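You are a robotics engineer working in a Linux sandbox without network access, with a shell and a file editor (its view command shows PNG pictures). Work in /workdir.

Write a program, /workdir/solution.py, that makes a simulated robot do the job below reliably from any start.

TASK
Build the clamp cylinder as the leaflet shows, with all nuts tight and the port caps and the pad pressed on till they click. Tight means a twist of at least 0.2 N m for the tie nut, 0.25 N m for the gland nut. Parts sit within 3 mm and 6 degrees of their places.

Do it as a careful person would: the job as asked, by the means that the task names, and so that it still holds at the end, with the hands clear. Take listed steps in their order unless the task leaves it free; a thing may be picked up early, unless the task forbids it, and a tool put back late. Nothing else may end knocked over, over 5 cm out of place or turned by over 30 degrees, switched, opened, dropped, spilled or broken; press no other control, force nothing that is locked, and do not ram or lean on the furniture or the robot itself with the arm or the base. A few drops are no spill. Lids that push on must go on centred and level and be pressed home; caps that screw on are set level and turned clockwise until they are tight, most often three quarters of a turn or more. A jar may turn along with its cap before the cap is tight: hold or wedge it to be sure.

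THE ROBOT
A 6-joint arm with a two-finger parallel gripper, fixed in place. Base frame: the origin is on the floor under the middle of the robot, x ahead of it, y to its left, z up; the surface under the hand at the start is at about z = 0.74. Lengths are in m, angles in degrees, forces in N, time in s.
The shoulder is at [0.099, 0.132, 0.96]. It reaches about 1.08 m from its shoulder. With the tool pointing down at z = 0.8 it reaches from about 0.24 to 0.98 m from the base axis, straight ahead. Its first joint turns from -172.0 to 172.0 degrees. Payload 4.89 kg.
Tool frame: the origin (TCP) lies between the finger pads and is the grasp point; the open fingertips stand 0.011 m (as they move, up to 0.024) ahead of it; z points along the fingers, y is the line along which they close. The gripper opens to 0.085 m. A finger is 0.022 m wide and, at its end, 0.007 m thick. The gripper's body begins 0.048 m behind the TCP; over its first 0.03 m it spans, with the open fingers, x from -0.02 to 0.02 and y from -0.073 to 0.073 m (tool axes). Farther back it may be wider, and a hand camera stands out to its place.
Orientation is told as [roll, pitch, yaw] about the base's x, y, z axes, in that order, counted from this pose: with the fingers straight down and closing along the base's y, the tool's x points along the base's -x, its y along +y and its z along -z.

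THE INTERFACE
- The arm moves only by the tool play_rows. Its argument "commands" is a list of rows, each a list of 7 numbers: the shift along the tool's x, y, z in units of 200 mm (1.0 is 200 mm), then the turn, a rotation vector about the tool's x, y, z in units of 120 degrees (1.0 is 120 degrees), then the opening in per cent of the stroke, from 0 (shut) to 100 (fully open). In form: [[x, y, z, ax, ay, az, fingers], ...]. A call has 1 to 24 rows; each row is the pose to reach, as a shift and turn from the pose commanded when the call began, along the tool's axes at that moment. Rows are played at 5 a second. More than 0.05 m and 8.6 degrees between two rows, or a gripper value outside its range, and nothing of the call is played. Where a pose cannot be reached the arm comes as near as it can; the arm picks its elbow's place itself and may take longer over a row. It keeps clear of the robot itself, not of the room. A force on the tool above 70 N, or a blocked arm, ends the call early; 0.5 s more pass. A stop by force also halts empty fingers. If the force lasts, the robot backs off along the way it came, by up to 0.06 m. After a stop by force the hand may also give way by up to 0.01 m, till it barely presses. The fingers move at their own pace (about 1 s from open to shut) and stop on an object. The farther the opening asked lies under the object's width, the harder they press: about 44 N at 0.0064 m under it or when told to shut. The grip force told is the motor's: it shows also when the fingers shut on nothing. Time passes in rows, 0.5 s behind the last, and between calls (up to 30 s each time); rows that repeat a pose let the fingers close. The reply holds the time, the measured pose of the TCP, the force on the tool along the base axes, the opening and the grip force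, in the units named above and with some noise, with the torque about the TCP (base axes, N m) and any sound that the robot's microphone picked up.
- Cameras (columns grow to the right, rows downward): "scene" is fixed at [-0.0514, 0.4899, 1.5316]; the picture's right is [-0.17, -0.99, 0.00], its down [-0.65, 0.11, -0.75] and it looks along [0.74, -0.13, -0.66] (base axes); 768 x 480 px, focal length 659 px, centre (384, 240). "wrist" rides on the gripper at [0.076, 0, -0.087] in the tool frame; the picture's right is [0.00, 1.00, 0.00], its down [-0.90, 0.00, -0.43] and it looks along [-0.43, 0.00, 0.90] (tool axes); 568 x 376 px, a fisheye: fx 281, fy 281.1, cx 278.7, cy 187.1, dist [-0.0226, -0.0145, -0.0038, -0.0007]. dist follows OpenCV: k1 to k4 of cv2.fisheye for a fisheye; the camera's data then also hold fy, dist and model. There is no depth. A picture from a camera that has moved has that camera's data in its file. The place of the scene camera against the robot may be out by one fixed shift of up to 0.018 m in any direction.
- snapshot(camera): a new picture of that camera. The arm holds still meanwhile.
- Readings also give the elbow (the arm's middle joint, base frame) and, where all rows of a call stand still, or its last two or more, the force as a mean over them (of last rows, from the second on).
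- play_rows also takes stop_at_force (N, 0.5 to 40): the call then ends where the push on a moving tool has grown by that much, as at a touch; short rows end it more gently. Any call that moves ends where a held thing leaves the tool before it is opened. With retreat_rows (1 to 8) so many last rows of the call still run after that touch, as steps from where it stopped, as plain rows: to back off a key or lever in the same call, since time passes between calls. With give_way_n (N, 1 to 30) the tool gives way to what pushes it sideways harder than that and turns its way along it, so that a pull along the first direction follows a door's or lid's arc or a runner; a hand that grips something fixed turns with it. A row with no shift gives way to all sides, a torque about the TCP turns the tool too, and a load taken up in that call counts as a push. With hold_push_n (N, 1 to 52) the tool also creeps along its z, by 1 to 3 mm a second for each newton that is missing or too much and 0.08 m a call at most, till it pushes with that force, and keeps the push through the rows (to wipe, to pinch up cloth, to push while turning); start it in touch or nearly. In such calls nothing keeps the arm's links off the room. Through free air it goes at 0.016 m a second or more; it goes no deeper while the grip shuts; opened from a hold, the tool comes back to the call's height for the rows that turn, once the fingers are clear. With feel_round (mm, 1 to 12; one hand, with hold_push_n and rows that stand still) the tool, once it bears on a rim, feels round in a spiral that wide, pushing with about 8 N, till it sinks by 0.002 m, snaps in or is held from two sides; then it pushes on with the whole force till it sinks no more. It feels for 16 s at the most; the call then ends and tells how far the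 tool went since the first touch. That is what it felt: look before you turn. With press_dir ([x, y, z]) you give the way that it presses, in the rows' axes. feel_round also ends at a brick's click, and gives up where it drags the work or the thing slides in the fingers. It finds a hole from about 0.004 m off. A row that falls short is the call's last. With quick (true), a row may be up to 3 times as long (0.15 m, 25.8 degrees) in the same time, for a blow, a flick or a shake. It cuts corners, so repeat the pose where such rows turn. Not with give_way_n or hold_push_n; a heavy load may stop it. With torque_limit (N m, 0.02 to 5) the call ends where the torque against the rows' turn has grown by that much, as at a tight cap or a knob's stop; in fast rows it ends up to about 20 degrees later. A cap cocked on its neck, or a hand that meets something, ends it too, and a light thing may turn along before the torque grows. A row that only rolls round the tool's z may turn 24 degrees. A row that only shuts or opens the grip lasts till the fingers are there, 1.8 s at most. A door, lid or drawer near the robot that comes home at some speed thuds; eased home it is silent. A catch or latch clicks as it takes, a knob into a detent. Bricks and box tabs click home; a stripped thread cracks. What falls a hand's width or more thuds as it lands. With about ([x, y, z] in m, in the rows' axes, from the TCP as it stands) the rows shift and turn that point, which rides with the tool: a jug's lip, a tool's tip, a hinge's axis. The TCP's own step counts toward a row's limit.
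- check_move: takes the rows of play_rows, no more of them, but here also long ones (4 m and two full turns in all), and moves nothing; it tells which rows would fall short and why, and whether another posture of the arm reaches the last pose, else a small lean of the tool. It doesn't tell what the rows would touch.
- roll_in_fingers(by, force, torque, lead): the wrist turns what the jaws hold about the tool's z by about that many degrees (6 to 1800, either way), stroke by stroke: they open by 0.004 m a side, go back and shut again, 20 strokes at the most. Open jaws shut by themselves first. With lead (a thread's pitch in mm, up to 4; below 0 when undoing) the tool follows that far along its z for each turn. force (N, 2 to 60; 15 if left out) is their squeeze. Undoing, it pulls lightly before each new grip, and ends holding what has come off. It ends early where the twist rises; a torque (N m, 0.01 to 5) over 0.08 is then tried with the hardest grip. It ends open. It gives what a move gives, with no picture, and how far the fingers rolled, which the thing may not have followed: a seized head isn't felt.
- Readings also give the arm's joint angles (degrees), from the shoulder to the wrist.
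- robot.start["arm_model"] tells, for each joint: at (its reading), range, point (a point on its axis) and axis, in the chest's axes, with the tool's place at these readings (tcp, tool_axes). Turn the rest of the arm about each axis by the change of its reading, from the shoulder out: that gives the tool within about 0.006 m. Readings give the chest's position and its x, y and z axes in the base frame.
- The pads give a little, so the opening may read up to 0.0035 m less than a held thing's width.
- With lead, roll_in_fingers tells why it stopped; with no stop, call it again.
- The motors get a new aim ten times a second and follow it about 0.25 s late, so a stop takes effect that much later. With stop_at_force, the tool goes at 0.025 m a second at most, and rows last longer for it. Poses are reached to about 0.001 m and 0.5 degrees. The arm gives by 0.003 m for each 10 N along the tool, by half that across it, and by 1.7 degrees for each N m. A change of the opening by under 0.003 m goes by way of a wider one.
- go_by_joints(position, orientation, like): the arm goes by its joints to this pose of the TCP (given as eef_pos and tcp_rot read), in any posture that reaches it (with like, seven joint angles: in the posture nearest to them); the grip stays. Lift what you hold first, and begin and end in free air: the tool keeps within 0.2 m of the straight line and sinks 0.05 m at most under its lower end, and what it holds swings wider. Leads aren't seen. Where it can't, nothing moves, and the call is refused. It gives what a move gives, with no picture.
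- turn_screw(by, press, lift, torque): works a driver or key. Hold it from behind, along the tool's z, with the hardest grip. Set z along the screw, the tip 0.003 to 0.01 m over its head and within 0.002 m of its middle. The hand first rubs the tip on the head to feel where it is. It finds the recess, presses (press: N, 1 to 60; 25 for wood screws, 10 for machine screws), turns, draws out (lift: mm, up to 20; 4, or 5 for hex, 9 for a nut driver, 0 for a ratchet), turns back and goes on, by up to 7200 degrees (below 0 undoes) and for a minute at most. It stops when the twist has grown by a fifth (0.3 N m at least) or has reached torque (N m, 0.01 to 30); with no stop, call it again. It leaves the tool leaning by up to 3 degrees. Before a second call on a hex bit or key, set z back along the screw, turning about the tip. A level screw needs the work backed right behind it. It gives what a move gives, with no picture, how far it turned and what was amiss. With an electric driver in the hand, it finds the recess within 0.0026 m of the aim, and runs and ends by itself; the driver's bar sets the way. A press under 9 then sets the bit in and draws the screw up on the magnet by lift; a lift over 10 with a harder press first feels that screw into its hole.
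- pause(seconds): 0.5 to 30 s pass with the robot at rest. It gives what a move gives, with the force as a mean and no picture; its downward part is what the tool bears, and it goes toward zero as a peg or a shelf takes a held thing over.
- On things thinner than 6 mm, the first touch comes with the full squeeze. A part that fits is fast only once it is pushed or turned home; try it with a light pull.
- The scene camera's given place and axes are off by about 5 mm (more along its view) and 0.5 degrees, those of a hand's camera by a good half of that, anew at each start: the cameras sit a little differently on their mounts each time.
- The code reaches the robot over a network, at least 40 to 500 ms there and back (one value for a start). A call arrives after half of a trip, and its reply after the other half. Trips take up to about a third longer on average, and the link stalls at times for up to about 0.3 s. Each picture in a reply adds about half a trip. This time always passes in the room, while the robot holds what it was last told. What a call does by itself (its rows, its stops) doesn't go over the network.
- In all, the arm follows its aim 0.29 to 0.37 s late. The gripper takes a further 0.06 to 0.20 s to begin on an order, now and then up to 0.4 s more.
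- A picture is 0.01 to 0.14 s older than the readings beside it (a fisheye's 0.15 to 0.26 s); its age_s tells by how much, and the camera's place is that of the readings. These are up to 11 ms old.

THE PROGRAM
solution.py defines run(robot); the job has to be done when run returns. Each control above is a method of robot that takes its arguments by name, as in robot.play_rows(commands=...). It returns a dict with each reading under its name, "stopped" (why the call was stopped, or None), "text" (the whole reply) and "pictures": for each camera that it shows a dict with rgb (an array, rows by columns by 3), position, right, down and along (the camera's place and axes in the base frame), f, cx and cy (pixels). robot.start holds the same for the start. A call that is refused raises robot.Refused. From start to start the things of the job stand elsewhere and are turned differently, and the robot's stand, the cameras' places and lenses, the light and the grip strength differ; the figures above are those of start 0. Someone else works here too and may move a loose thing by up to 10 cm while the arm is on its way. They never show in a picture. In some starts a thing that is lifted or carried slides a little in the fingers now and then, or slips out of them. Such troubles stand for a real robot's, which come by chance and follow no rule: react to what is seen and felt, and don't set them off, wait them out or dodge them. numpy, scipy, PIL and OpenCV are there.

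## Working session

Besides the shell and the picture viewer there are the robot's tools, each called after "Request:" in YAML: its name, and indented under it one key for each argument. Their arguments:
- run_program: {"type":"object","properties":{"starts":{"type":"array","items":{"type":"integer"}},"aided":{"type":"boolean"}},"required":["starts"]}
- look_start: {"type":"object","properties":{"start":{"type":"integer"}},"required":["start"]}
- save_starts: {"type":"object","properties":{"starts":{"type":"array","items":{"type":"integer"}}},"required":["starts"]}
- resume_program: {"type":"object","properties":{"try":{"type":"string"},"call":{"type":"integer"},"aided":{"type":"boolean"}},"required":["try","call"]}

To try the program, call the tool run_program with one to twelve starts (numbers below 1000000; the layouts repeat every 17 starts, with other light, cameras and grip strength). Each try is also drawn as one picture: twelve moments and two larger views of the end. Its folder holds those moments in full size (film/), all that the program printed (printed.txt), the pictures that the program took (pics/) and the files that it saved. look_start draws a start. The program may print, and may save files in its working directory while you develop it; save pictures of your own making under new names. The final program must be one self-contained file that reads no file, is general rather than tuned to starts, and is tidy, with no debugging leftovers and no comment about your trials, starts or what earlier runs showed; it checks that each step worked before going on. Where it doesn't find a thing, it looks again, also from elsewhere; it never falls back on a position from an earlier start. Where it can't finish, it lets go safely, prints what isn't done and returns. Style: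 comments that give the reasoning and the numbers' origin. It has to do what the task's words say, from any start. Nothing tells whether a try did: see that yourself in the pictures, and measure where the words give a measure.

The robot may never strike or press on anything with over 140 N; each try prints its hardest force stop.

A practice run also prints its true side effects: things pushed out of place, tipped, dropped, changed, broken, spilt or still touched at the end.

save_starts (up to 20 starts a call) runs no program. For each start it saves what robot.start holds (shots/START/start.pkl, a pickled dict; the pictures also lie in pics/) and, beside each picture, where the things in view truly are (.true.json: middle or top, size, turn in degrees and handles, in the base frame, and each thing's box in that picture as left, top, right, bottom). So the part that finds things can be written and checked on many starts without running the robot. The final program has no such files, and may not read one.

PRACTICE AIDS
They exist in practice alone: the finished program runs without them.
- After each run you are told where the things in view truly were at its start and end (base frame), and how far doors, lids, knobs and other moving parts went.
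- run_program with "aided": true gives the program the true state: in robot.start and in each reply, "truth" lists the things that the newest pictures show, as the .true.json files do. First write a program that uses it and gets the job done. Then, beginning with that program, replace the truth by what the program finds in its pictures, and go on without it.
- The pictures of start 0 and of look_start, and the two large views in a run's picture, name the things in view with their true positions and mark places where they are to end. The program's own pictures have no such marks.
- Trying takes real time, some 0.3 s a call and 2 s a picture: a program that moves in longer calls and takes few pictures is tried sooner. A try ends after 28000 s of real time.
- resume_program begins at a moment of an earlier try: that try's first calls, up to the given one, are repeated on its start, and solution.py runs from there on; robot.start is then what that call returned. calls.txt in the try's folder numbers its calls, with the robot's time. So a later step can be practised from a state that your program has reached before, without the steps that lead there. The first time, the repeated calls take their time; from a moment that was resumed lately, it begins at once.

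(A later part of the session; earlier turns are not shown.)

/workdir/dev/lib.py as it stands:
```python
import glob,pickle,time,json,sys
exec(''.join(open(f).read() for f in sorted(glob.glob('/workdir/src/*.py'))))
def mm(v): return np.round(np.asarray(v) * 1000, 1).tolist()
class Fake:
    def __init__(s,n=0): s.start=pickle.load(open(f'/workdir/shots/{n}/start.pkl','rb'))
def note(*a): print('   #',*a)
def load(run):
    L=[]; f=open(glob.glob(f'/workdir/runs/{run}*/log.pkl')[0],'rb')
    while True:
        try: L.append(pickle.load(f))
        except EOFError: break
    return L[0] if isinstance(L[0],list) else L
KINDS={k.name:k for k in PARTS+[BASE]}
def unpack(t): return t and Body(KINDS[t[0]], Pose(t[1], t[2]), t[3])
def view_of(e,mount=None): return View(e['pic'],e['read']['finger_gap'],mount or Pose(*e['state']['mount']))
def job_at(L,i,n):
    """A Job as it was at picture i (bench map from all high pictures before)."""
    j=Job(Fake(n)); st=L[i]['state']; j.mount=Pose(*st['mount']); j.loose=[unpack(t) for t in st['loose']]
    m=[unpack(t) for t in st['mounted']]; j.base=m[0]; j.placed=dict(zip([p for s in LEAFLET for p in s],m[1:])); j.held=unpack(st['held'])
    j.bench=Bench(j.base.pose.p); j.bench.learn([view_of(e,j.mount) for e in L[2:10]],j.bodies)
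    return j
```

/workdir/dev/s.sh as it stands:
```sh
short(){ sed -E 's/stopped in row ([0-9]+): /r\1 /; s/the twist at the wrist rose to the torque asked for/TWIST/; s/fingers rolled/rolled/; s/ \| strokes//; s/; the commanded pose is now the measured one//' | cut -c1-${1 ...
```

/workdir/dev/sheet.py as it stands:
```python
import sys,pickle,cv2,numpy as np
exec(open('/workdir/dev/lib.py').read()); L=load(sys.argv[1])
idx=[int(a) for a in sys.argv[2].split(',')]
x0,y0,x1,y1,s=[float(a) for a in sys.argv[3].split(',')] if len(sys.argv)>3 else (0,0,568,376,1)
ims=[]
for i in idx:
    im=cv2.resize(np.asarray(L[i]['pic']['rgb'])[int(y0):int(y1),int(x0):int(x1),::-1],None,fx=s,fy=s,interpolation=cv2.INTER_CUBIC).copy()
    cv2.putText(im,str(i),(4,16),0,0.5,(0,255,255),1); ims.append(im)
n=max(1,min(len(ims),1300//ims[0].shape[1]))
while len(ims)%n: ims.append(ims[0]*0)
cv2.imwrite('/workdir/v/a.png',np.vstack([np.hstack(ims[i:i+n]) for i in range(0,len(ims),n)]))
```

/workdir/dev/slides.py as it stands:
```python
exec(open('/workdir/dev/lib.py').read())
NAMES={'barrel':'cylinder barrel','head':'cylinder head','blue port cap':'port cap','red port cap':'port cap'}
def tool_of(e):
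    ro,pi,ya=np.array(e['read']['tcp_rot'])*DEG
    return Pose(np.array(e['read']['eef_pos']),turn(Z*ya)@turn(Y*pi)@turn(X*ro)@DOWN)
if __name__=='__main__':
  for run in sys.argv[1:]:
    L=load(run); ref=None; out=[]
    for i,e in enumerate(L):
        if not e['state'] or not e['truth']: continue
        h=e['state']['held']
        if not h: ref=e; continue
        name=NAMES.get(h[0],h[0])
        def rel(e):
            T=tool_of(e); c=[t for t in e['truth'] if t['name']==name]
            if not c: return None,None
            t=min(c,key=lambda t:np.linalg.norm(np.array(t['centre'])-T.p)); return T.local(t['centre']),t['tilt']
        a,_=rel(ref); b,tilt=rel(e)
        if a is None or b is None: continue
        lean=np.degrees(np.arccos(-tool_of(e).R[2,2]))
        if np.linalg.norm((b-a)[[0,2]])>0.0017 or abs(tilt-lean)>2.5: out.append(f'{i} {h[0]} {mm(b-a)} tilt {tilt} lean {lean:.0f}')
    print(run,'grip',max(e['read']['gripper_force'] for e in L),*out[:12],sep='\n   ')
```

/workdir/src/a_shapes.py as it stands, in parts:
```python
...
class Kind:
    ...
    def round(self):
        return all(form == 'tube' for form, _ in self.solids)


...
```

View /workdir/v/a.png

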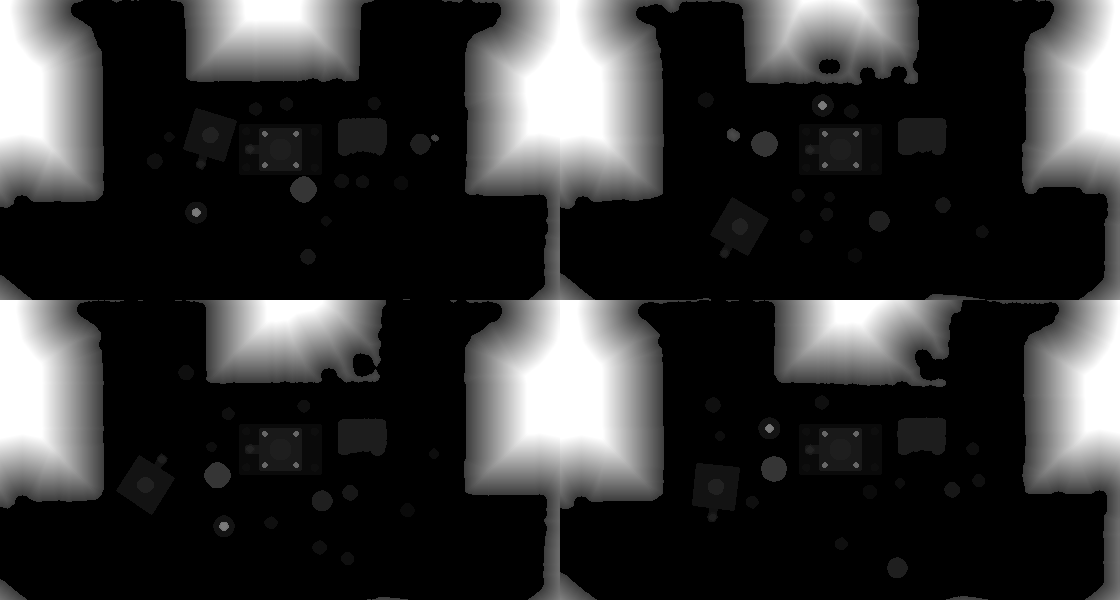

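Request:
run_program:
  starts: [3,4,6,8,10,11,12,13,14,15]
  aided: true

```text
start 3: the program ran to its end; ended at 37 s after 19 calls; force stops 0; side effects: none; picture: runs/015_start3/film.png
truly, at the start (base frame, m): cylinder barrel middle [0.252, 0.429, 0.767], turned 0.0 degrees; piston rod middle [0.317, 0.33, 0.802], turned 151.0 degrees; stop ring middle [0.117, 0.595, 0.748], turned -28.0 degrees; cylinder head middle [0.019, 0.452, 0.757], turned -179.0 degrees; gland bush middle [0.459, 0.291, 0.752], turned -139.0 degrees; wiper middle [0.393, 0.664, 0.745], turned 109.0 degrees; tie nut middle [0.435, 0.371, 0.748], turned -56.0 degrees; tie nut middle [0.324, 0.469, 0.748], turned -72.0 degrees; tie nut middle [0.45, 0.693, 0.748], turned -100.0 degrees; tie nut middle [0.323, 0.664, 0.748], turned -15.0 degrees; port cap middle [0.133, 0.66, 0.747], turned 3.0 degrees; port cap middle [0.421, 0.423, 0.747], turned -30.0 degrees; gland nut middle [0.644, 0.557, 0.756], turned 67.0 degrees; clamp pad middle [0.7, 0.358, 0.748], turned -171.0 degrees; scrap tray middle [0.53, 0.6, 0.754], turned 0.0 degrees
truly, at the end (base frame, m): cylinder barrel middle [0.252, 0.429, 0.767], turned 0.0 degrees; piston rod middle [0.317, 0.33, 0.802], turned 151.0 degrees; stop ring middle [0.117, 0.595, 0.748], turned -28.0 degrees; cylinder head middle [0.019, 0.452, 0.757], turned -179.0 degrees; gland bush middle [0.459, 0.291, 0.752], turned -139.0 degrees; wiper middle [0.393, 0.664, 0.745], turned 109.0 degrees; tie nut middle [0.435, 0.371, 0.748], turned -56.0 degrees; tie nut middle [0.324, 0.469, 0.748], turned -72.0 degrees; tie nut middle [0.45, 0.693, 0.748], turned -100.0 degrees; tie nut middle [0.323, 0.664, 0.748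], turned -15.0 degrees; port cap middle [0.133, 0.66, 0.747], turned 3.0 degrees; port cap middle [0.421, 0.423, 0.747], turned -30.0 degrees; gland nut middle [0.644, 0.557, 0.756], turned 67.0 degrees; clamp pad middle [0.7, 0.358, 0.748], turned -171.0 degrees
FAILED a move through free air ended early (fell short)

start 4: the program ran to its end; ended at 1412 s after 666 calls; force stops 0; side effects: none; picture: runs/015_start4/film.png
truly, at the start (base frame, m): cylinder barrel middle [0.487, 0.569, 0.767], turned 117.0 degrees; piston rod middle [0.219, 0.512, 0.802], turned -174.0 degrees; stop ring middle [0.115, 0.64, 0.748], turned 84.0 degrees; cylinder head middle [0.248, 0.69, 0.757], turned -107.0 degrees; gland bush middle [0.499, 0.403, 0.752], turned -89.0 degrees; wiper middle [0.732, 0.586, 0.745], turned 170.0 degrees; tie nut middle [0.366, 0.771, 0.748], turned 158.0 degrees; tie nut middle [0.444, 0.784, 0.748], turned -118.0 degrees; tie nut middle [0.663, 0.786, 0.748], turned 77.0 degrees; tie nut middle [0.635, 0.589, 0.748], turned 17.0 degrees; port cap middle [0.151, 0.701, 0.747], turned 59.0 degrees; port cap middle [0.544, 0.49, 0.747], turned -170.0 degrees; gland nut middle [0.779, 0.684, 0.756], turned 133.0 degrees; clamp pad middle [0.583, 0.591, 0.748], turned -31.0 degrees
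truly, at the end (base frame, m): cylinder barrel middle [0.43, 0.67, 0.793], turned -169.0 degrees; piston rod middle [0.43, 0.669, 0.835], turned -101.0 degrees; cylinder head middle [0.447, 0.67, 0.834], turned 0.0 degrees; gland bush middle [0.499, 0.403, 0.752], turned -89.0 degrees; wiper middle [0.732, 0.586, 0.745], turned 170.0 degrees; tie nut middle [0.469, 0.709, 0.845], turned 97.0 degrees; tie nut middle [0.469, 0.631, 0.845], turned -69.0 degrees; tie nut middle [0.621, 0.828, 0.752], turned -125.0 degrees; tie nut middle [0.391, 0.631, 0.845], turned 67.0 degrees; port cap middle [0.151, 0.701, 0.747], turned 59.0 degrees; port cap middle [0.544, 0.49, 0.747], turned -170.0 degrees; gland nut middle [0.779, 0.684, 0.756], turned 133.0 degrees; clamp pad middle [0.583, 0.591, 0.748], turned -31.0 degrees; leaflet middle [0.41, 0.934, 0.873], turned 0.0 degrees
barrel: it has slid in the fingers
piston rod: it has slid in the fingers
tie nut: it is no longer where it was seen; looking again
tie nut: its thread has not caught
tie nut: it has slid in the fingers
tie nut: it slipped out of the fingers; looking again
tie nut: the fingers shut to 0 mm; looking again
tie nut: there is no room for the fingers; looking again
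tie nut: it has slid in the fingers
tie nut: it slipped out of the fingers
tie nut: it has slid in the fingers
tie nut: it has slid in the fingers
tie nut: it slipped out of the fingers
tie nut: it is not to be seen on the bench; looking again
tie nut: it is not to be seen on the bench; looking again
tie nut: there is no room for the fingers; looking again
tie nut: it is not to be seen on the bench; looking again
tie nut: it is not to be seen on the bench; looking again
tie nut: it is not to be seen on the bench; looking again
tie nut: it is not to be seen on the bench; looking again
tie nut: it is not to be seen on the bench; looking again
FAILED the tie nut could not be picked up

start 6: the program ran to its end; ended at 931 s after 383 calls; force stops 0; side effects: none; picture: runs/015_start6/film.png
truly, at the start (base frame, m): cylinder barrel middle [0.09, 0.734, 0.767], turned -16.0 degrees; piston rod middle [0.236, 0.83, 0.802], turned -109.0 degrees; stop ring middle [-0.057, 0.844, 0.748], turned -149.0 degrees; cylinder head middle [0.02, 0.513, 0.757], turned -120.0 degrees; gland bush middle [0.536, 0.581, 0.752], turned 74.0 degrees; wiper middle [0.316, 0.456, 0.745], turned -41.0 degrees; tie nut middle [0.195, 0.502, 0.748], turned -107.0 degrees; tie nut middle [0.245, 0.558, 0.748], turned -104.0 degrees; tie nut middle [0.634, 0.514, 0.748], turned -54.0 degrees; tie nut middle [0.174, 0.605, 0.748], turned -130.0 degrees; port cap middle [0.014, 0.754, 0.747], turned -163.0 degrees; port cap middle [0.252, 0.601, 0.747], turned -8.0 degrees; gland nut middle [0.377, 0.541, 0.756], turned 5.0 degrees; clamp pad middle [0.307, 0.815, 0.748], turned -118.0 degrees
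truly, at the end (base frame, m): cylinder barrel middle [0.28, 0.72, 0.793], turned 29.0 degrees; piston rod middle [0.28, 0.72, 0.835], turned -94.0 degrees; cylinder head middle [0.298, 0.721, 0.834], turned 0.0 degrees; gland bush middle [0.536, 0.581, 0.752], turned 74.0 degrees; wiper middle [0.316, 0.456, 0.745], turned -41.0 degrees; tie nut middle [0.241, 0.681, 0.845], turned -157.0 degrees; tie nut middle [0.246, 0.592, 0.752], turned -72.0 degrees; tie nut middle [0.319, 0.681, 0.845], turned 53.0 degrees; tie nut middle [0.319, 0.759, 0.845], turned 157.0 degrees; port cap middle [0.014, 0.754, 0.747], turned -163.0 degrees; port cap middle [0.258, 0.615, 0.747], turned -6.0 degrees; gland nut middle [0.377, 0.541, 0.756], turned 5.0 degrees; clamp pad middle [0.307, 0.815, 0.748], turned -118.0 degrees; leaflet middle [0.26, 0.978, 0.873], turned 0.0 degrees
stop ring: it slipped out of the fingers
tie nut: it slipped out of the fingers
tie nut: it slipped out of the fingers
tie nut: it is not to be seen on the bench; looking again
tie nut: it is not to be seen on the bench; looking again
tie nut: it is not to be seen on the bench; looking again
tie nut: it is not to be seen on the bench; looking again
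tie nut: it is not to be seen on the bench; looking again
tie nut: it is not to be seen on the bench; looking again
tie nut: it is not to be seen on the bench; looking again
tie nut: it is not to be seen on the bench; looking again
FAILED the tie nut could not be picked up

start 8: the program ran to its end; ended at 2001 s after 1087 calls; force stops 0; side effects: cy nut0 is still touched; picture: runs/015_start8/film.png
truly, at the start (base frame, m): cylinder barrel middle [0.263, 0.621, 0.767], turned -132.0 degrees; piston rod middle [0.252, 0.723, 0.802], turned 131.0 degrees; stop ring middle [0.112, 0.781, 0.748], turned 49.0 degrees; cylinder head middle [0.117, 0.56, 0.757], turned -97.0 degrees; gland bush middle [0.71, 0.569, 0.752], turned 94.0 degrees; wiper middle [0.504, 0.564, 0.745], turned 98.0 degrees; tie nut middle [0.433, 0.434, 0.748], turned -17.0 degrees; tie nut middle [0.209, 0.539, 0.748], turned -73.0 degrees; tie nut middle [0.776, 0.592, 0.748], turned -11.0 degrees; tie nut middle [0.761, 0.671, 0.748], turned 148.0 degrees; port cap middle [0.13, 0.704, 0.747], turned 56.0 degrees; port cap middle [0.578, 0.585, 0.747], turned -55.0 degrees; gland nut middle [0.572, 0.374, 0.756], turned 154.0 degrees; clamp pad middle [0.384, 0.787, 0.748], turned -178.0 degrees
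truly, at the end (base frame, m): cylinder barrel middle [0.431, 0.67, 0.793], turned -102.0 degrees; piston rod middle [0.43, 0.67, 0.835], turned 162.0 degrees; cylinder head middle [0.448, 0.669, 0.834], turned 0.0 degrees; gland bush middle [0.71, 0.569, 0.752], turned 94.0 degrees; wiper middle [0.504, 0.564, 0.745], turned 98.0 degrees; tie nut middle [0.469, 0.709, 0.845], turned 80.0 degrees; tie nut middle [0.391, 0.631, 0.844], turned -122.0 degrees; tie nut middle [0.469, 0.631, 0.844], turned 134.0 degrees; tie nut middle [0.391, 0.709, 0.844], turned -65.0 degrees; port cap middle [0.13, 0.704, 0.747], turned 56.0 degrees; port cap middle [0.578, 0.585, 0.747], turned -55.0 degrees; gland nut middle [0.572, 0.374, 0.756], turned 154.0 degrees; clamp pad middle [0.384, 0.787, 0.748], turned -178.0 degrees; scrap tray middle [0.63, 0.7, 0.754], turned 0.0 degrees; leaflet middle [0.483, 0.925, 0.873], turned -2.0 degrees
FAILED dev time cap

start 10: the program ran to its end; ended at 1985 s after 938 calls; force stops 0; side effects: none; picture: runs/015_start10/film.png
truly, at the start (base frame, m): cylinder barrel middle [0.776, 0.399, 0.767], turned 151.0 degrees; piston rod middle [0.879, 0.306, 0.802], turned -89.0 degrees; stop ring middle [0.602, 0.285, 0.748], turned 73.0 degrees; cylinder head middle [0.532, 0.477, 0.757], turned -166.0 degrees; gland bush middle [0.686, 0.022, 0.752], turned 89.0 degrees; wiper middle [0.652, 0.227, 0.745], turned -110.0 degrees; tie nut middle [0.6, 0.173, 0.748], turned -64.0 degrees; tie nut middle [0.882, 0.152, 0.748], turned -125.0 degrees; tie nut middle [0.901, -0.033, 0.748], turned -27.0 degrees; tie nut middle [0.708, -0.132, 0.748], turned -41.0 degrees; port cap middle [0.903, 0.542, 0.747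], turned 129.0 degrees; port cap middle [0.783, -0.135, 0.747], turned -161.0 degrees; gland nut middle [0.898, -0.157, 0.756], turned -104.0 degrees; clamp pad middle [0.555, 0.095, 0.748], turned 168.0 degrees
truly, at the end (base frame, m): cylinder barrel middle [0.77, 0.22, 0.794], turned 136.0 degrees; piston rod middle [0.77, 0.22, 0.835], turned -103.0 degrees; stop ring middle [0.77, 0.22, 0.8], turned 59.0 degrees; cylinder head middle [0.769, 0.202, 0.834], turned -90.0 degrees; gland bush middle [0.686, 0.022, 0.752], turned 89.0 degrees; wiper middle [0.652, 0.227, 0.745], turned -110.0 degrees; tie nut middle [0.731, 0.259, 0.844], turned -162.0 degrees; tie nut middle [0.731, 0.181, 0.844], turned -49.0 degrees; tie nut middle [0.809, 0.259, 0.844], turned 75.0 degrees; tie nut middle [0.809, 0.181, 0.845], turned 48.0 degrees; port cap middle [0.783, -0.135, 0.747], turned -161.0 degrees; gland nut middle [0.898, -0.157, 0.756], turned -104.0 degrees; clamp pad middle [0.555, 0.095, 0.748], turned 168.0 degrees; leaflet middle [1.024, 0.227, 0.873], turned -90.0 degrees; scrap tray middle [0.8, 0.02, 0.754], turned -90.0 degrees
FAILED a tie nut does not get tight

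start 11: the program ran to its end; ended at 1943 s after 883 calls; force stops 0; side effects: none; picture: runs/015_start11/film.png
truly, at the start (base frame, m): cylinder barrel middle [0.16, 0.579, 0.767], turned -135.0 degrees; piston rod middle [-0.039, 0.8, 0.802], turned 136.0 degrees; stop ring middle [0.176, 0.783, 0.748], turned -60.0 degrees; cylinder head middle [0.029, 0.575, 0.757], turned -1.0 degrees; gland bush middle [0.306, 0.499, 0.752], turned -172.0 degrees; wiper middle [0.359, 0.575, 0.745], turned -44.0 degrees; tie nut middle [0.491, 0.398, 0.748], turned -5.0 degrees; tie nut middle [0.338, 0.438, 0.748], turned -131.0 degrees; tie nut middle [0.16, 0.689, 0.748], turned -68.0 degrees; tie nut middle [0.512, 0.587, 0.748], turned 133.0 degrees; port cap middle [0.024, 0.744, 0.747], turned 90.0 degrees; port cap middle [0.368, 0.771, 0.747], turned -111.0 degrees; gland nut middle [0.434, 0.53, 0.756], turned 111.0 degrees; clamp pad middle [0.578, 0.591, 0.748], turned -82.0 degrees
truly, at the end (base frame, m): cylinder barrel middle [0.33, 0.67, 0.793], turned -105.0 degrees; piston rod middle [0.33, 0.67, 0.835], turned 136.0 degrees; cylinder head middle [0.348, 0.669, 0.834], turned 0.0 degrees; gland bush middle [0.306, 0.499, 0.752], turned -172.0 degrees; wiper middle [0.359, 0.575, 0.745], turned -44.0 degrees; tie nut middle [0.369, 0.709, 0.845], turned 73.0 degrees; tie nut middle [0.291, 0.631, 0.844], turned -156.0 degrees; tie nut middle [0.369, 0.631, 0.844], turned 30.0 degrees; tie nut middle [0.291, 0.709, 0.844], turned -101.0 degrees; port cap middle [0.024, 0.744, 0.747], turned 90.0 degrees; port cap middle [0.368, 0.771, 0.747], turned -111.0 degrees; gland nut middle [0.434, 0.53, 0.756], turned 111.0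 degrees; clamp pad middle [0.578, 0.591, 0.748], turned -82.0 degrees; leaflet middle [0.3, 0.934, 0.873], turned 0.0 degrees; scrap tray middle [0.53, 0.7, 0.754], turned 0.0 degrees
FAILED a tie nut does not get tight

start 12: the program ran to its end; ended at 2001 s after 962 calls; force stops 0; side effects: none; picture: runs/015_start12/film.png
truly, at the start (base frame, m): cylinder barrel middle [0.312, 0.364, 0.767], turned -79.0 degrees; piston rod middle [0.123, 0.658, 0.802], turned 58.0 degrees; stop ring middle [0.036, 0.783, 0.748], turned 48.0 degrees; cylinder head middle [0.034, 0.468, 0.757], turned -134.0 degrees; gland bush middle [0.559, 0.788, 0.752], turned 149.0 degrees; wiper middle [0.382, 0.73, 0.745], turned 7.0 degrees; tie nut middle [0.276, 0.443, 0.748], turned 109.0 degrees; tie nut middle [0.526, 0.507, 0.748], turned -22.0 degrees; tie nut middle [0.738, 0.543, 0.748], turned 162.0 degrees; tie nut middle [0.391, 0.449, 0.748], turned 149.0 degrees; port cap middle [0.194, 0.497, 0.747], turned -71.0 degrees; port cap middle [0.474, 0.348, 0.747], turned -84.0 degrees; gland nut middle [0.694, 0.413, 0.756], turned 41.0 degrees; clamp pad middle [0.746, 0.708, 0.748], turned 31.0 degrees
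truly, at the end (base frame, m): cylinder barrel middle [0.331, 0.62, 0.793], turned -33.0 degrees; piston rod middle [0.331, 0.62, 0.835], turned 73.0 degrees; cylinder head middle [0.348, 0.619, 0.834], turned -1.0 degrees; gland bush middle [0.559, 0.788, 0.752], turned 149.0 degrees; wiper middle [0.382, 0.73, 0.745], turned 7.0 degrees; tie nut middle [0.291, 0.581, 0.844], turned 81.0 degrees; tie nut middle [0.369, 0.581, 0.844], turned 116.0 degrees; tie nut middle [0.291, 0.659, 0.844], turned -56.0 degrees; tie nut middle [0.369, 0.659, 0.845], turned -140.0 degrees; port cap middle [0.194, 0.497, 0.747], turned -71.0 degrees; port cap middle [0.474, 0.348, 0.747], turned -84.0 degrees; gland nut middle [0.694, 0.413, 0.756], turned 41.0 degrees; clamp pad middle [0.746, 0.708, 0.748], turned 31.0 degrees; leaflet middle [0.3, 0.884, 0.873], turned 0.0 degrees; scrap tray middle [0.53, 0.65, 0.754], turned 0.0 degrees
tie nut: it is no longer where it was seen; looking again
FAILED dev time cap

start 13: the program ran to its end; ended at 37 s after 19 calls; force stops 0; side effects: none; picture: runs/015_start13/film.png
truly, at the start (base frame, m): cylinder barrel middle [0.177, 0.346, 0.767], turned -135.0 degrees; piston rod middle [0.154, 0.549, 0.802], turned 20.0 degrees; stop ring middle [0.134, 0.629, 0.748], turned -75.0 degrees; cylinder head middle [0.023, 0.492, 0.757], turned 62.0 degrees; gland bush middle [0.675, 0.679, 0.752], turned -114.0 degrees; wiper middle [0.444, 0.683, 0.745], turned 15.0 degrees; tie nut middle [0.093, 0.741, 0.748], turned 141.0 degrees; tie nut middle [0.398, 0.33, 0.748], turned 144.0 degrees; tie nut middle [0.326, 0.438, 0.748], turned -45.0 degrees; tie nut middle [0.385, 0.469, 0.748], turned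 -11.0 degrees; port cap middle [0.138, 0.461, 0.747], turned 179.0 degrees; port cap middle [0.751, 0.584, 0.747], turned 34.0 degrees; gland nut middle [0.58, 0.495, 0.756], turned -15.0 degrees; clamp pad middle [0.673, 0.351, 0.748], turned 142.0 degrees
truly, at the end (base frame, m): cylinder barrel middle [0.177, 0.346, 0.767], turned -135.0 degrees; piston rod middle [0.154, 0.549, 0.802], turned 20.0 degrees; stop ring middle [0.134, 0.629, 0.748], turned -75.0 degrees; cylinder head middle [0.023, 0.492, 0.757], turned 62.0 degrees; gland bush middle [0.675, 0.679, 0.752], turned -114.0 degrees; wiper middle [0.444, 0.683, 0.745], turned 15.0 degrees; tie nut middle [0.093, 0.741, 0.748], turned 141.0 degrees; tie nut middle [0.398, 0.33, 0.748], turned 144.0 degrees; tie nut middle [0.326, 0.438, 0.748], turned -45.0 degrees; tie nut middle [0.385, 0.469, 0.748], turned -11.0 degrees; port cap middle [0.138, 0.461, 0.747], turned 179.0 degrees; port cap middle [0.751, 0.584, 0.747], turned 34.0 degrees; gland nut middle [0.58, 0.495, 0.756], turned -15.0 degrees; clamp pad middle [0.673, 0.351, 0.748], turned 142.0 degrees
FAILED a move through free air ended early (fell short)

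start 14: the program ran to its end; ended at 2002 s after 931 calls; force stops 0; side effects: none; picture: runs/015_start14/film.png
truly, at the start (base frame, m): cylinder barrel middle [0.256, 0.65, 0.767], turned -135.0 degrees; piston rod middle [0.419, 0.786, 0.802], turned 58.0 degrees; stop ring middle [0.51, 0.773, 0.748], turned -87.0 degrees; cylinder head middle [0.141, 0.506, 0.757], turned -21.0 degrees; gland bush middle [0.606, 0.573, 0.752], turned 13.0 degrees; wiper middle [0.649, 0.489, 0.745], turned 24.0 degrees; tie nut middle [0.346, 0.439, 0.748], turned 85.0 degrees; tie nut middle [0.489, 0.437, 0.748], turned 155.0 degrees; tie nut middle [0.334, 0.542, 0.748], turned -86.0 degrees; tie nut middle [0.388, 0.505, 0.748], turned 80.0 degrees; port cap middle [0.308, 0.799, 0.747], turned -83.0 degrees; port cap middle [0.65, 0.791, 0.747], turned -165.0 degrees; gland nut middle [0.566, 0.417, 0.756], turned 109.0 degrees; clamp pad middle [0.831, 0.489, 0.748], turned -65.0 degrees
truly, at the end (base frame, m): cylinder barrel middle [0.48, 0.67, 0.793], turned -105.0 degrees; piston rod middle [0.48, 0.67, 0.835], turned 88.0 degrees; cylinder head middle [0.498, 0.669, 0.834], turned 0.0 degrees; gland bush middle [0.606, 0.573, 0.752], turned 13.0 degrees; wiper middle [0.649, 0.489, 0.745], turned 24.0 degrees; tie nut middle [0.441, 0.631, 0.844], turned 63.0 degrees; tie nut middle [0.441, 0.709, 0.844], turned -72.0 degrees; tie nut middle [0.519, 0.631, 0.844], turned -135.0 degrees; tie nut middle [0.519, 0.709, 0.844], turned 141.0 degrees; port cap middle [0.308, 0.799, 0.747], turned -83.0 degrees; port cap middle [0.65, 0.791, 0.747], turned -165.0 degrees; gland nut middle [0.566, 0.417, 0.756], turned 109.0 degrees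; clamp pad middle [0.831, 0.489, 0.748], turned -65.0 degrees; scrap tray middle [0.68, 0.7, 0.754], turned 0.0 degrees; leaflet middle [0.45, 0.934, 0.873], turned 0.0 degrees
FAILED dev time cap

start 15: the program ran to its end; ended at 864 s after 371 calls; force stops 0; side effects: none; picture: runs/015_start15/film.png
truly, at the start (base frame, m): cylinder barrel middle [0.456, 0.182, 0.767], turned -115.0 degrees; piston rod middle [0.592, 0.469, 0.802], turned -7.0 degrees; stop ring middle [0.54, 0.543, 0.748], turned 127.0 degrees; cylinder head middle [0.432, 0.505, 0.757], turned -52.0 degrees; gland bush middle [0.923, 0.013, 0.752], turned 170.0 degrees; wiper middle [0.826, 0.322, 0.745], turned 176.0 degrees; tie nut middle [0.406, 0.355, 0.748], turned -103.0 degrees; tie nut middle [0.611, 0.217, 0.748], turned 77.0 degrees; tie nut middle [0.549, 0.372, 0.748], turned -13.0 degrees; tie nut middle [0.772, 0.395, 0.748], turned 51.0 degrees; port cap middle [0.534, 0.2, 0.747], turned 178.0 degrees; port cap middle [0.841, 0.003, 0.747], turned -98.0 degrees; gland nut middle [0.686, 0.173, 0.756], turned -5.0 degrees; clamp pad middle [0.766, 0.03, 0.748], turned -140.0 degrees
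truly, at the end (base frame, m): cylinder barrel middle [0.707, 0.311, 0.793], turned -69.0 degrees; piston rod middle [0.706, 0.312, 0.835], turned 8.0 degrees; cylinder head middle [0.719, 0.299, 0.834], turned -45.0 degrees; gland bush middle [0.923, 0.013, 0.752], turned 170.0 degrees; wiper middle [0.826, 0.322, 0.745], turned 176.0 degrees; tie nut middle [0.652, 0.311, 0.846], turned -127.0 degrees; tie nut middle [0.762, 0.311, 0.845], turned 53.0 degrees; tie nut middle [0.707, 0.256, 0.845], turned 37.0 degrees; tie nut middle [0.761, 0.377, 0.752], turned 20.0 degrees; port cap middle [0.534, 0.2, 0.747], turned 178.0 degrees; port cap middle [0.841, 0.003, 0.747], turned -98.0 degrees; gland nut middle [0.686, 0.173, 0.756], turned -5.0 degrees; clamp pad middle [0.766, 0.03, 0.748], turned -140.0 degrees; leaflet middle [0.872, 0.519, 0.873], turned -45.0 degrees
barrel: it slipped out of the fingers
tie nut: it is no longer where it was seen; looking again
tie nut: it slipped out of the fingers; looking again
tie nut: it is not to be seen on the bench; looking again
tie nut: it is not to be seen on the bench; looking again
tie nut: it is not to be seen on the bench; looking again
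tie nut: it is not to be seen on the bench; looking again
tie nut: it is not to be seen on the bench; looking again
tie nut: it is not to be seen on the bench; looking again
FAILED the tie nut could not be picked up
```

```bash
cd /workdir; . dev/s.sh; for s in 3 13; do grep "out of reach" runs/015_start$s/trace.txt | short 260; done; for s in 10 11; do echo == $s; grep "# true\|did up" runs/015_start$s/trace.txt | sed -E 's/ +# true //; s/ tool//; s/ +# did up (.*)/=> \1@/; s/gap //' | tr '\n' '|' | tr '@' '\n' | cut -c1-330 | head -24; done
```

```text
17 t36/78 play 11  tcp [137.4, 207.8, 299.2] [0.0, 0.1, 85.9] F [0.2, -0.1, 0.3] T [0.01, -0.03, 0.0] g 85.2 0 out of reach, approached as far as the arm can: row 9 (row 9: the arm would meet the robot's body; short by 0.042 m and 2.0 degrees)
17 t37/79 play 11  tcp [192.3, 206.1, 299.6] [-0.1, -0.2, 88.0] F [0.3, -0.1, -0.2] T [-0.01, 0.01, 0.01] g 85.3 0 out of reach, approached as far as the arm can: row 10 (row 10: the arm would meet the robot's body; short by 0.028 m and 1.0 degrees)
== 10
stop -153.0 0.844 -10.4 T -0.03 25.5|held False -162.0 0.844 -18.9 T 0.12 25.5|stop -161.0 0.844 -3.9 T -0.11 23.9|held True -164.0 0.844 -6.6 T 0.15 23.9|=> 404.8
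|stop -100.0 0.845 -1.7 T -0.03 25.7|held False -109.0 0.845 -10.3 T 0.14 25.7|stop -109.0 0.845 4.2 T -0.1 24.0|held False -117.0 0.845 -4.3 T 0.14 24.0|stop -131.0 0.845 -18.8 T -0.05 24.0|held True -133.0 0.845 -20.6 T 0.15 24.0|=> 181.2
|stop 9.0 0.845 76.8 T -0.18 24.2|held True 3.0 0.845 70.9 T 0.17 24.2|=> 267.7
|stop 177.0 0.845 48.3 T -0.05 25.3|held True 175.0 0.845 47.0 T 0.17 25.3|=> 176.4
|stop -162.0 0.844 -6.0 T -0.05 23.8|held True -162.0 0.844 -6.5 T 0.29 24.4|=> 21.0
|stop 143.0 0.845 -15.6 T -0.12 24.0|held True 139.0 0.845 -19.5 T 0.29 24.0|=> 150.2
|stop -36.0 0.844 -14.1 T 0.0 24.2|held True -37.0 0.844 -16.1 T 0.3 24.2|=> 119.2
|stop 122.0 0.845 7.7 T -0.05 24.5|held True 121.0 0.845 6.1 T 0.33 24.5|=> 97.3
|stop -162.0 0.844 -6.0 T -0.09 24.1|held True -162.0 0.844 -6.5 T 0.31 24.7|=> 21.1
|stop 85.0 0.845 -28.6 T -0.03 24.0|held True 84.0 0.845 -30.1 T 0.29 24.3|=> 163.7
|stop -42.0 0.844 24.6 T -0.11 24.2|held True -43.0 0.844 22.9 T 0.29 24.5|=> 80.4
|stop 100.0 0.845 77.0 T -0.12 24.1|held False 94.0 0.845 68.8 T 0.21 24.3|stop 91.0 0.845 22.8 T -0.1 24.0|held True 90.0 0.845 19.9 T 0.32 24.2|=> 110.2
|stop -162.0 0.844 -5.9 T -0.08 23.9|held True -162.0 0.844 -6.4 T 0.37 24.4|=> 20.9
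|stop 67.0 0.845 -1.5 T -0.11 23.9|held True 62.0 0.845 -8.0 T 0.3 24.3|=> 16.6
|stop -44.0 0.844 22.8 T -0.09 23.9|held True -44.0 0.844 21.5 T 0.33 24.4|=> 82.3
|stop 88.0 0.844 64.3 T -0.01 24.1|held True 85.0 0.844 60.6 T 0.3 24.4|=> 40.7
|stop -162.0 0.844 -5.8 T -0.08 24.5|held True -162.0 0.844 -6.3 T 0.3 24.5|=> 20.8
|stop 61.0 0.845 -7.5 T -0.09 23.8|held True 58.0 0.845 -11.0 T 0.31 24.4|=> 22.6
|stop -45.0 0.844 66.5 T -0.05 24.7|held True -45.0 0.844 66.0 T 0.29 24.4|=> 38.6
|stop 83.0 0.844 104.0 T -0.07 24.2|held True 82.0 0.844 102.5 T 0.29 24.4|=> 1.1
|stop -162.0 0.844 -5.9 T -0.04 23.9|held True -162.0 0.844 -6.8 T 0.32 24.4|=> 21.0
|stop 58.0 0.845 -10.6 T -0.1 24.2|held True 56.0 0.845 -13.2 T 0.29 24.5|=> 25.6
|stop -45.0 0.844 66.2 T -0.09 23.9|held True -46.0 0.844 65.1 T 0.31 24.5|=> 38.8
|stop 82.0 0.844 102.7 T -0.05 23.9|held True 79.0 0.844 99.2 T 0.31 24.4|=> 2.4
== 11
stop -151.0 0.844 6.2 T -0.1 24.0|held True -157.0 0.844 0.9 T 0.15 24.0|=> 457.2
|stop 178.0 0.845 51.0 T -0.07 25.9|held True 176.0 0.845 49.4 T 0.19 25.9|=> 173.4
|stop 67.0 0.845 179.5 T -0.2 23.8|held True 66.0 0.845 179.1 T 0.17 23.8|=> 255.0
|stop -49.0 0.845 107.7 T -0.15 23.7|held True -49.0 0.845 107.7 T 0.15 23.7|=> 207.3
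|stop -155.0 0.844 91.1 T -0.14 24.0|held True -156.0 0.844 89.1 T 0.42 24.1|=> 13.8
|stop 141.0 0.845 71.7 T -0.11 23.9|held True 139.0 0.845 69.8 T 0.3 23.9|=> 33.3
|stop 51.0 0.844 162.8 T -0.14 23.9|held True 44.0 0.844 154.7 T 0.34 23.9|=> 32.1
|stop -73.0 0.844 171.8 T 0.02 24.6|held True -74.0 0.844 171.2 T 0.3 24.6|=> 23.2
|stop -156.0 0.844 90.6 T -0.14 24.0|held True -156.0 0.844 90.3 T 0.34 24.0|=> 14.3
|stop 109.0 0.845 75.6 T -0.06 25.6|held True 105.0 0.845 71.4 T 0.31 25.6|=> 29.4
|stop 38.0 0.844 -170.4 T 0.06 24.6|held True 36.0 0.844 -171.5 T 0.29 24.6|=> 5.3
|stop -80.0 0.844 166.8 T -0.11 23.9|held True -84.0 0.844 162.3 T 0.29 23.9|=> 28.1
|stop -156.0 0.844 90.7 T -0.13 24.1|held True -156.0 0.844 90.3 T 0.3 24.1|=> 14.3
|stop 102.0 0.845 78.3 T -0.08 23.8|held False 94.0 0.845 70.1 T 0.2 24.3|stop 78.0 0.845 52.7 T 0.01 24.7|held True 78.0 0.845 52.7 T 0.38 24.7|=> 78.8
|stop 36.0 0.844 -167.5 T -0.14 23.9|held True 33.0 0.844 -170.8 T 0.33 24.4|=> 2.5
|stop -90.0 0.844 -171.4 T -0.09 25.8|held False -95.0 0.844 -179.8 T 0.19 25.9|stop -97.0 0.844 -165.6 T -0.03 24.1|held True -97.0 0.844 -166.3 T 0.32 24.1|=> 6.8
|stop -156.0 0.844 90.6 T -0.07 24.2|held True -156.0 0.844 90.3 T 0.35 24.2|=> 14.3
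|stop 78.0 0.845 99.1 T -0.15 24.1|held True 75.0 0.845 95.9 T 0.3 24.5|=> 6.0
|stop 33.0 0.844 -170.2 T -0.14 23.7|held True 31.0 0.844 -173.2 T 0.35 24.3|=> 5.0
|stop -97.0 0.844 -166.1 T -0.13 24.3|held True -98.0 0.844 -167.4 T 0.33 24.4|=> 1.2
|stop -156.0 0.844 90.8 T -0.11 24.0|held True -156.0 0.844 90.5 T 0.3 24.0|=> 14.2
|stop 75.0 0.845 97.3 T -0.17 24.2|held True 75.0 0.845 96.8 T 0.29 24.2|=> 7.5
|stop 31.0 0.844 -172.1 T -0.13 23.9|held True 31.0 0.844 -172.6 T 0.29 23.9|=> 7.0
|stop -98.0 0.844 -167.0 T -0.14 23.7|held True -99.0 0.844 -167.9 T 0.37 23.7|=> 2.0
```

```bash
cd /workdir && . dev/s.sh; python3 dev/slides.py 015_start{4,6,8,10,11,12,14,15}; for s in 4 6 15; do echo == $s; grep -B1 "left the tool" runs/015_start$s/trace.txt | short 260 | sed -E 's/F \[.*\] g/g/'; done; grep -h "in hand" runs/015_start4/trace.txt | tr '\n' ' '
```

```text
015_start4
   grip
   31.1
   12 barrel [-0.2, -1.3, 4.4] tilt 0 lean 1
   24 piston rod [1.3, 0.3, 5.8] tilt 1 lean 0
   51 tie nut [3.9, 0.5, 0.9] tilt 2 lean 0
   89 tie nut [0.9, 0.7, -0.9] tilt 180 lean 1
   104 tie nut [-0.1, 1.0, -0.8] tilt 180 lean 1
   112 tie nut [0.6, 0.6, -0.2] tilt 180 lean 0
015_start6
   grip
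   43.2
015_start8
   grip
   25.5
   12 barrel [-0.4, -0.2, 2.1] tilt 0 lean 0
015_start10
   grip
   23.5
015_start11
   grip
   34.4
015_start12
   grip
   34.5
015_start14
   grip
   44.6
015_start15
   grip
   25.2
== 4
   # TROUBLE it slipped out of the fingers
496 t1045/1531 play 2  foot [130.0, -96.3, 119.4] [-0.2, 0.4, 59.8] g 0.2 25 r1 the held thing left the tool
--
   # TROUBLE it slipped out of the fingers
576 t1197/1709 play 2  foot [102.7, -113.7, 121.4] [-0.2, -0.1, 60.1] g 0.1 25 r1 the held thing left the tool
== 6
57 t136/312 play 2  tcp [336.3, -125.6, 26.2] [0.0, 0.1, 89.8] g 31.9 42 
58 t139/315 play 5  foot [335.2, -125.4, 172.5] [0.0, 0.1, 89.8] g 0.0 26 r5 the held thing left the tool
--
169 t392/728 play 2  tcp [36.0, 161.2, 28.5] [-0.1, 0.0, 60.1] g 24.8 43 
170 t394/732 play 5  foot [36.3, 162.3, 171.8] [-0.1, 0.0, 60.1] g 0.1 35 r5 the held thing left the tool
--
245 t570/969 play 4  foot [-352.9, 206.6, 122.8] [0.1, 0.0, 30.0] g 25.5 43 
246 t573/972 play 21  foot [-245.0, 148.6, 121.8] [0.0, 0.0, 85.8] g 0.2 35 heard: thud | r9 the held thing left the tool
== 15
27 t78/186 play 2  tcp [85.5, 267.7, 48.8] [0.2, 0.0, 0.1] g 57.9 24 
28 t81/190 play 4  foot [88.6, 268.5, 126.9] [0.1, 0.0, 0.1] g 0.0 20 r4 the held thing left the tool
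   # in hand [2.2, 1.1, 0.0] 0.46    # in hand [-0.4, 0.1, 0.0] 0.67    # in hand [2.4, 0.2, 0.0] 0.5    # in hand [-0.5, 0.1, -0.0] 0.57    # in hand [0.2, 0.5, 0.0] 0.62    # in hand [-1.3, 0.4, -0.0] 0.58    # in hand [-1.0, 0.3, -0.0] 0.51    # in hand [3.0, -0.0, 0.0] 0.47    # in hand [-1.1, 0.2, 0.0] 0.5    # in hand [0.0, 0.5, 0.0] 0.52    # in hand [-0.1, -0.7, -0.0] 0.41    # in hand [-4.8, -0.6, -0.0] 0.2    # in hand [-2.0, -0.3, -0.0] 0.19    # in hand [1.0, -0.4, -0.0] 0.14 
```

```bash
cd /workdir && . dev/s.sh; grep -n -B14 "snap 51" runs/015_start4/trace.txt | short 170 | sed -E 's/ T \[[^]]*\]//' | cut -d- -f2-; python3 - <<'EOF'
exec(open('/workdir/dev/lib.py').read())
for n,idx in ((4,range(60,125)),(6,range(15,90)),(15,range(10,90))):
    L=load(f'015_start{n}'); seen={}
    print('start',n)
    for i in idx:
        if i>=len(L) or not L[i]['truth']: continue
        for t in L[i]['truth']:
            key=(t['name'],tuple(np.round(np.array(t['centre'])/0.01).astype(int)),round(t['tilt']/30))
            if t['tilt']>20 and key not in seen: seen[key]=1; print('  ',i,t['name'],t['centre'],t['yaw'],t['tilt'],t['size'])
EOF
python3 dev/sheet.py 015_start4 50,51,87,88,89,103,104,112 190,150,370,300,1.8
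```

```text
181 t385/713 play 9  foot [38.9, 38.1, 110.0] [0.0, -0.5, 104.9] F [-0.8, -0.4, -0.8] g 25.3 30 
182 t386/715 play 2  foot [39.4, 39.2, 109.0] [-0.3, -0.1, 104.9] F [-0.4, -0.6, -0.3] g 25.3 31 
183 t387/717 play 7 stop_at_f=6 foot [40.6, 38.4, 106.2] [-0.3, -0.1, 104.9] F [0.1, 0.1, 0.8] g 24.3 31 r4 FORCE
184 t388/719 play 2  foot [41.2, 37.8, 106.3] [-0.3, -0.1, 104.9] F [0.0, -0.4, 0.8] g 24.3 31 
185 t390/721 play 3 stop_at_f=10 foot [41.1, 37.8, 106.3] [-0.4, -0.1, 104.9] F [0.5, -0.5, 4.9] g 24.3 30 
186 t394/730 play 16 torque_li=0.15 foot [41.5, 36.9, 106.2] [-0.3, -0.7, -15.0] F [-0.2, 0.8, 3.3] g 24.3 31 
187 t395/732 play 2  foot [41.6, 36.8, 106.8] [-0.4, -0.8, -14.9] F [-1.1, 0.2, -0.7] g 24.3 31 
188 t397/736 play 9 stop_at_f=4 foot [42.0, 35.4, 110.8] [-0.5, -1.0, -14.9] F [-0.9, 0.1, -0.7] g 24.3 31 
189 t398/737 play 2  foot [42.3, 34.2, 109.9] [-0.5, -1.0, -14.9] F [0.4, 0.5, -0.7] g 24.3 31 
   # TROUBLE its thread has not caught
190 t399/739 play 2  foot [42.3, 34.3, 109.9] [-0.5, -1.0, -14.9] F [-0.0, 0.2, -0.3] g 24.3 30 
191 t401/741 play 3 stop_at_f=12 foot [42.9, 34.9, 115.9] [-0.5, -1.0, -14.9] F [0.1, -0.2, -0.6] g 24.3 31 
192 t402/743 play 2  foot [41.6, 34.3, 121.2] [-0.5, -1.0, -14.9] F [-0.1, -0.4, 0.0] g 24.3 31 
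193 t406/750 play 16  foot [39.1, 38.6, 121.8] [0.0, -0.1, 105.0] F [-0.8, -0.3, -0.9] g 24.3 31 
232:194 snap 51
start 4
   71 tie nut [0.637, 0.821, 0.747] 3.0 180 [0.026, 0.026, 0.015]
   77 tie nut [0.639, 0.831, 0.747] -8.0 180 [0.026, 0.026, 0.015]
   87 tie nut [0.652, 0.606, 0.747] -14.0 180 [0.026, 0.026, 0.015]
   89 tie nut [0.392, 0.709, 0.868] 151.0 180 [0.026, 0.026, 0.015]
   90 tie nut [0.3, 0.77, 0.747] 151.0 180 [0.026, 0.026, 0.015]
   97 tie nut [0.227, 0.768, 0.747] -139.0 180 [0.026, 0.026, 0.015]
   105 tie nut [0.328, 0.784, 0.747] -19.0 180 [0.026, 0.026, 0.015]
   120 tie nut [0.621, 0.828, 0.752] -125.0 90 [0.026, 0.026, 0.015]
start 6
   39 tie nut [0.246, 0.592, 0.752] -72.0 90 [0.026, 0.026, 0.015]
start 15
   53 tie nut [0.761, 0.377, 0.752] 20.0 90 [0.026, 0.026, 0.015]
```

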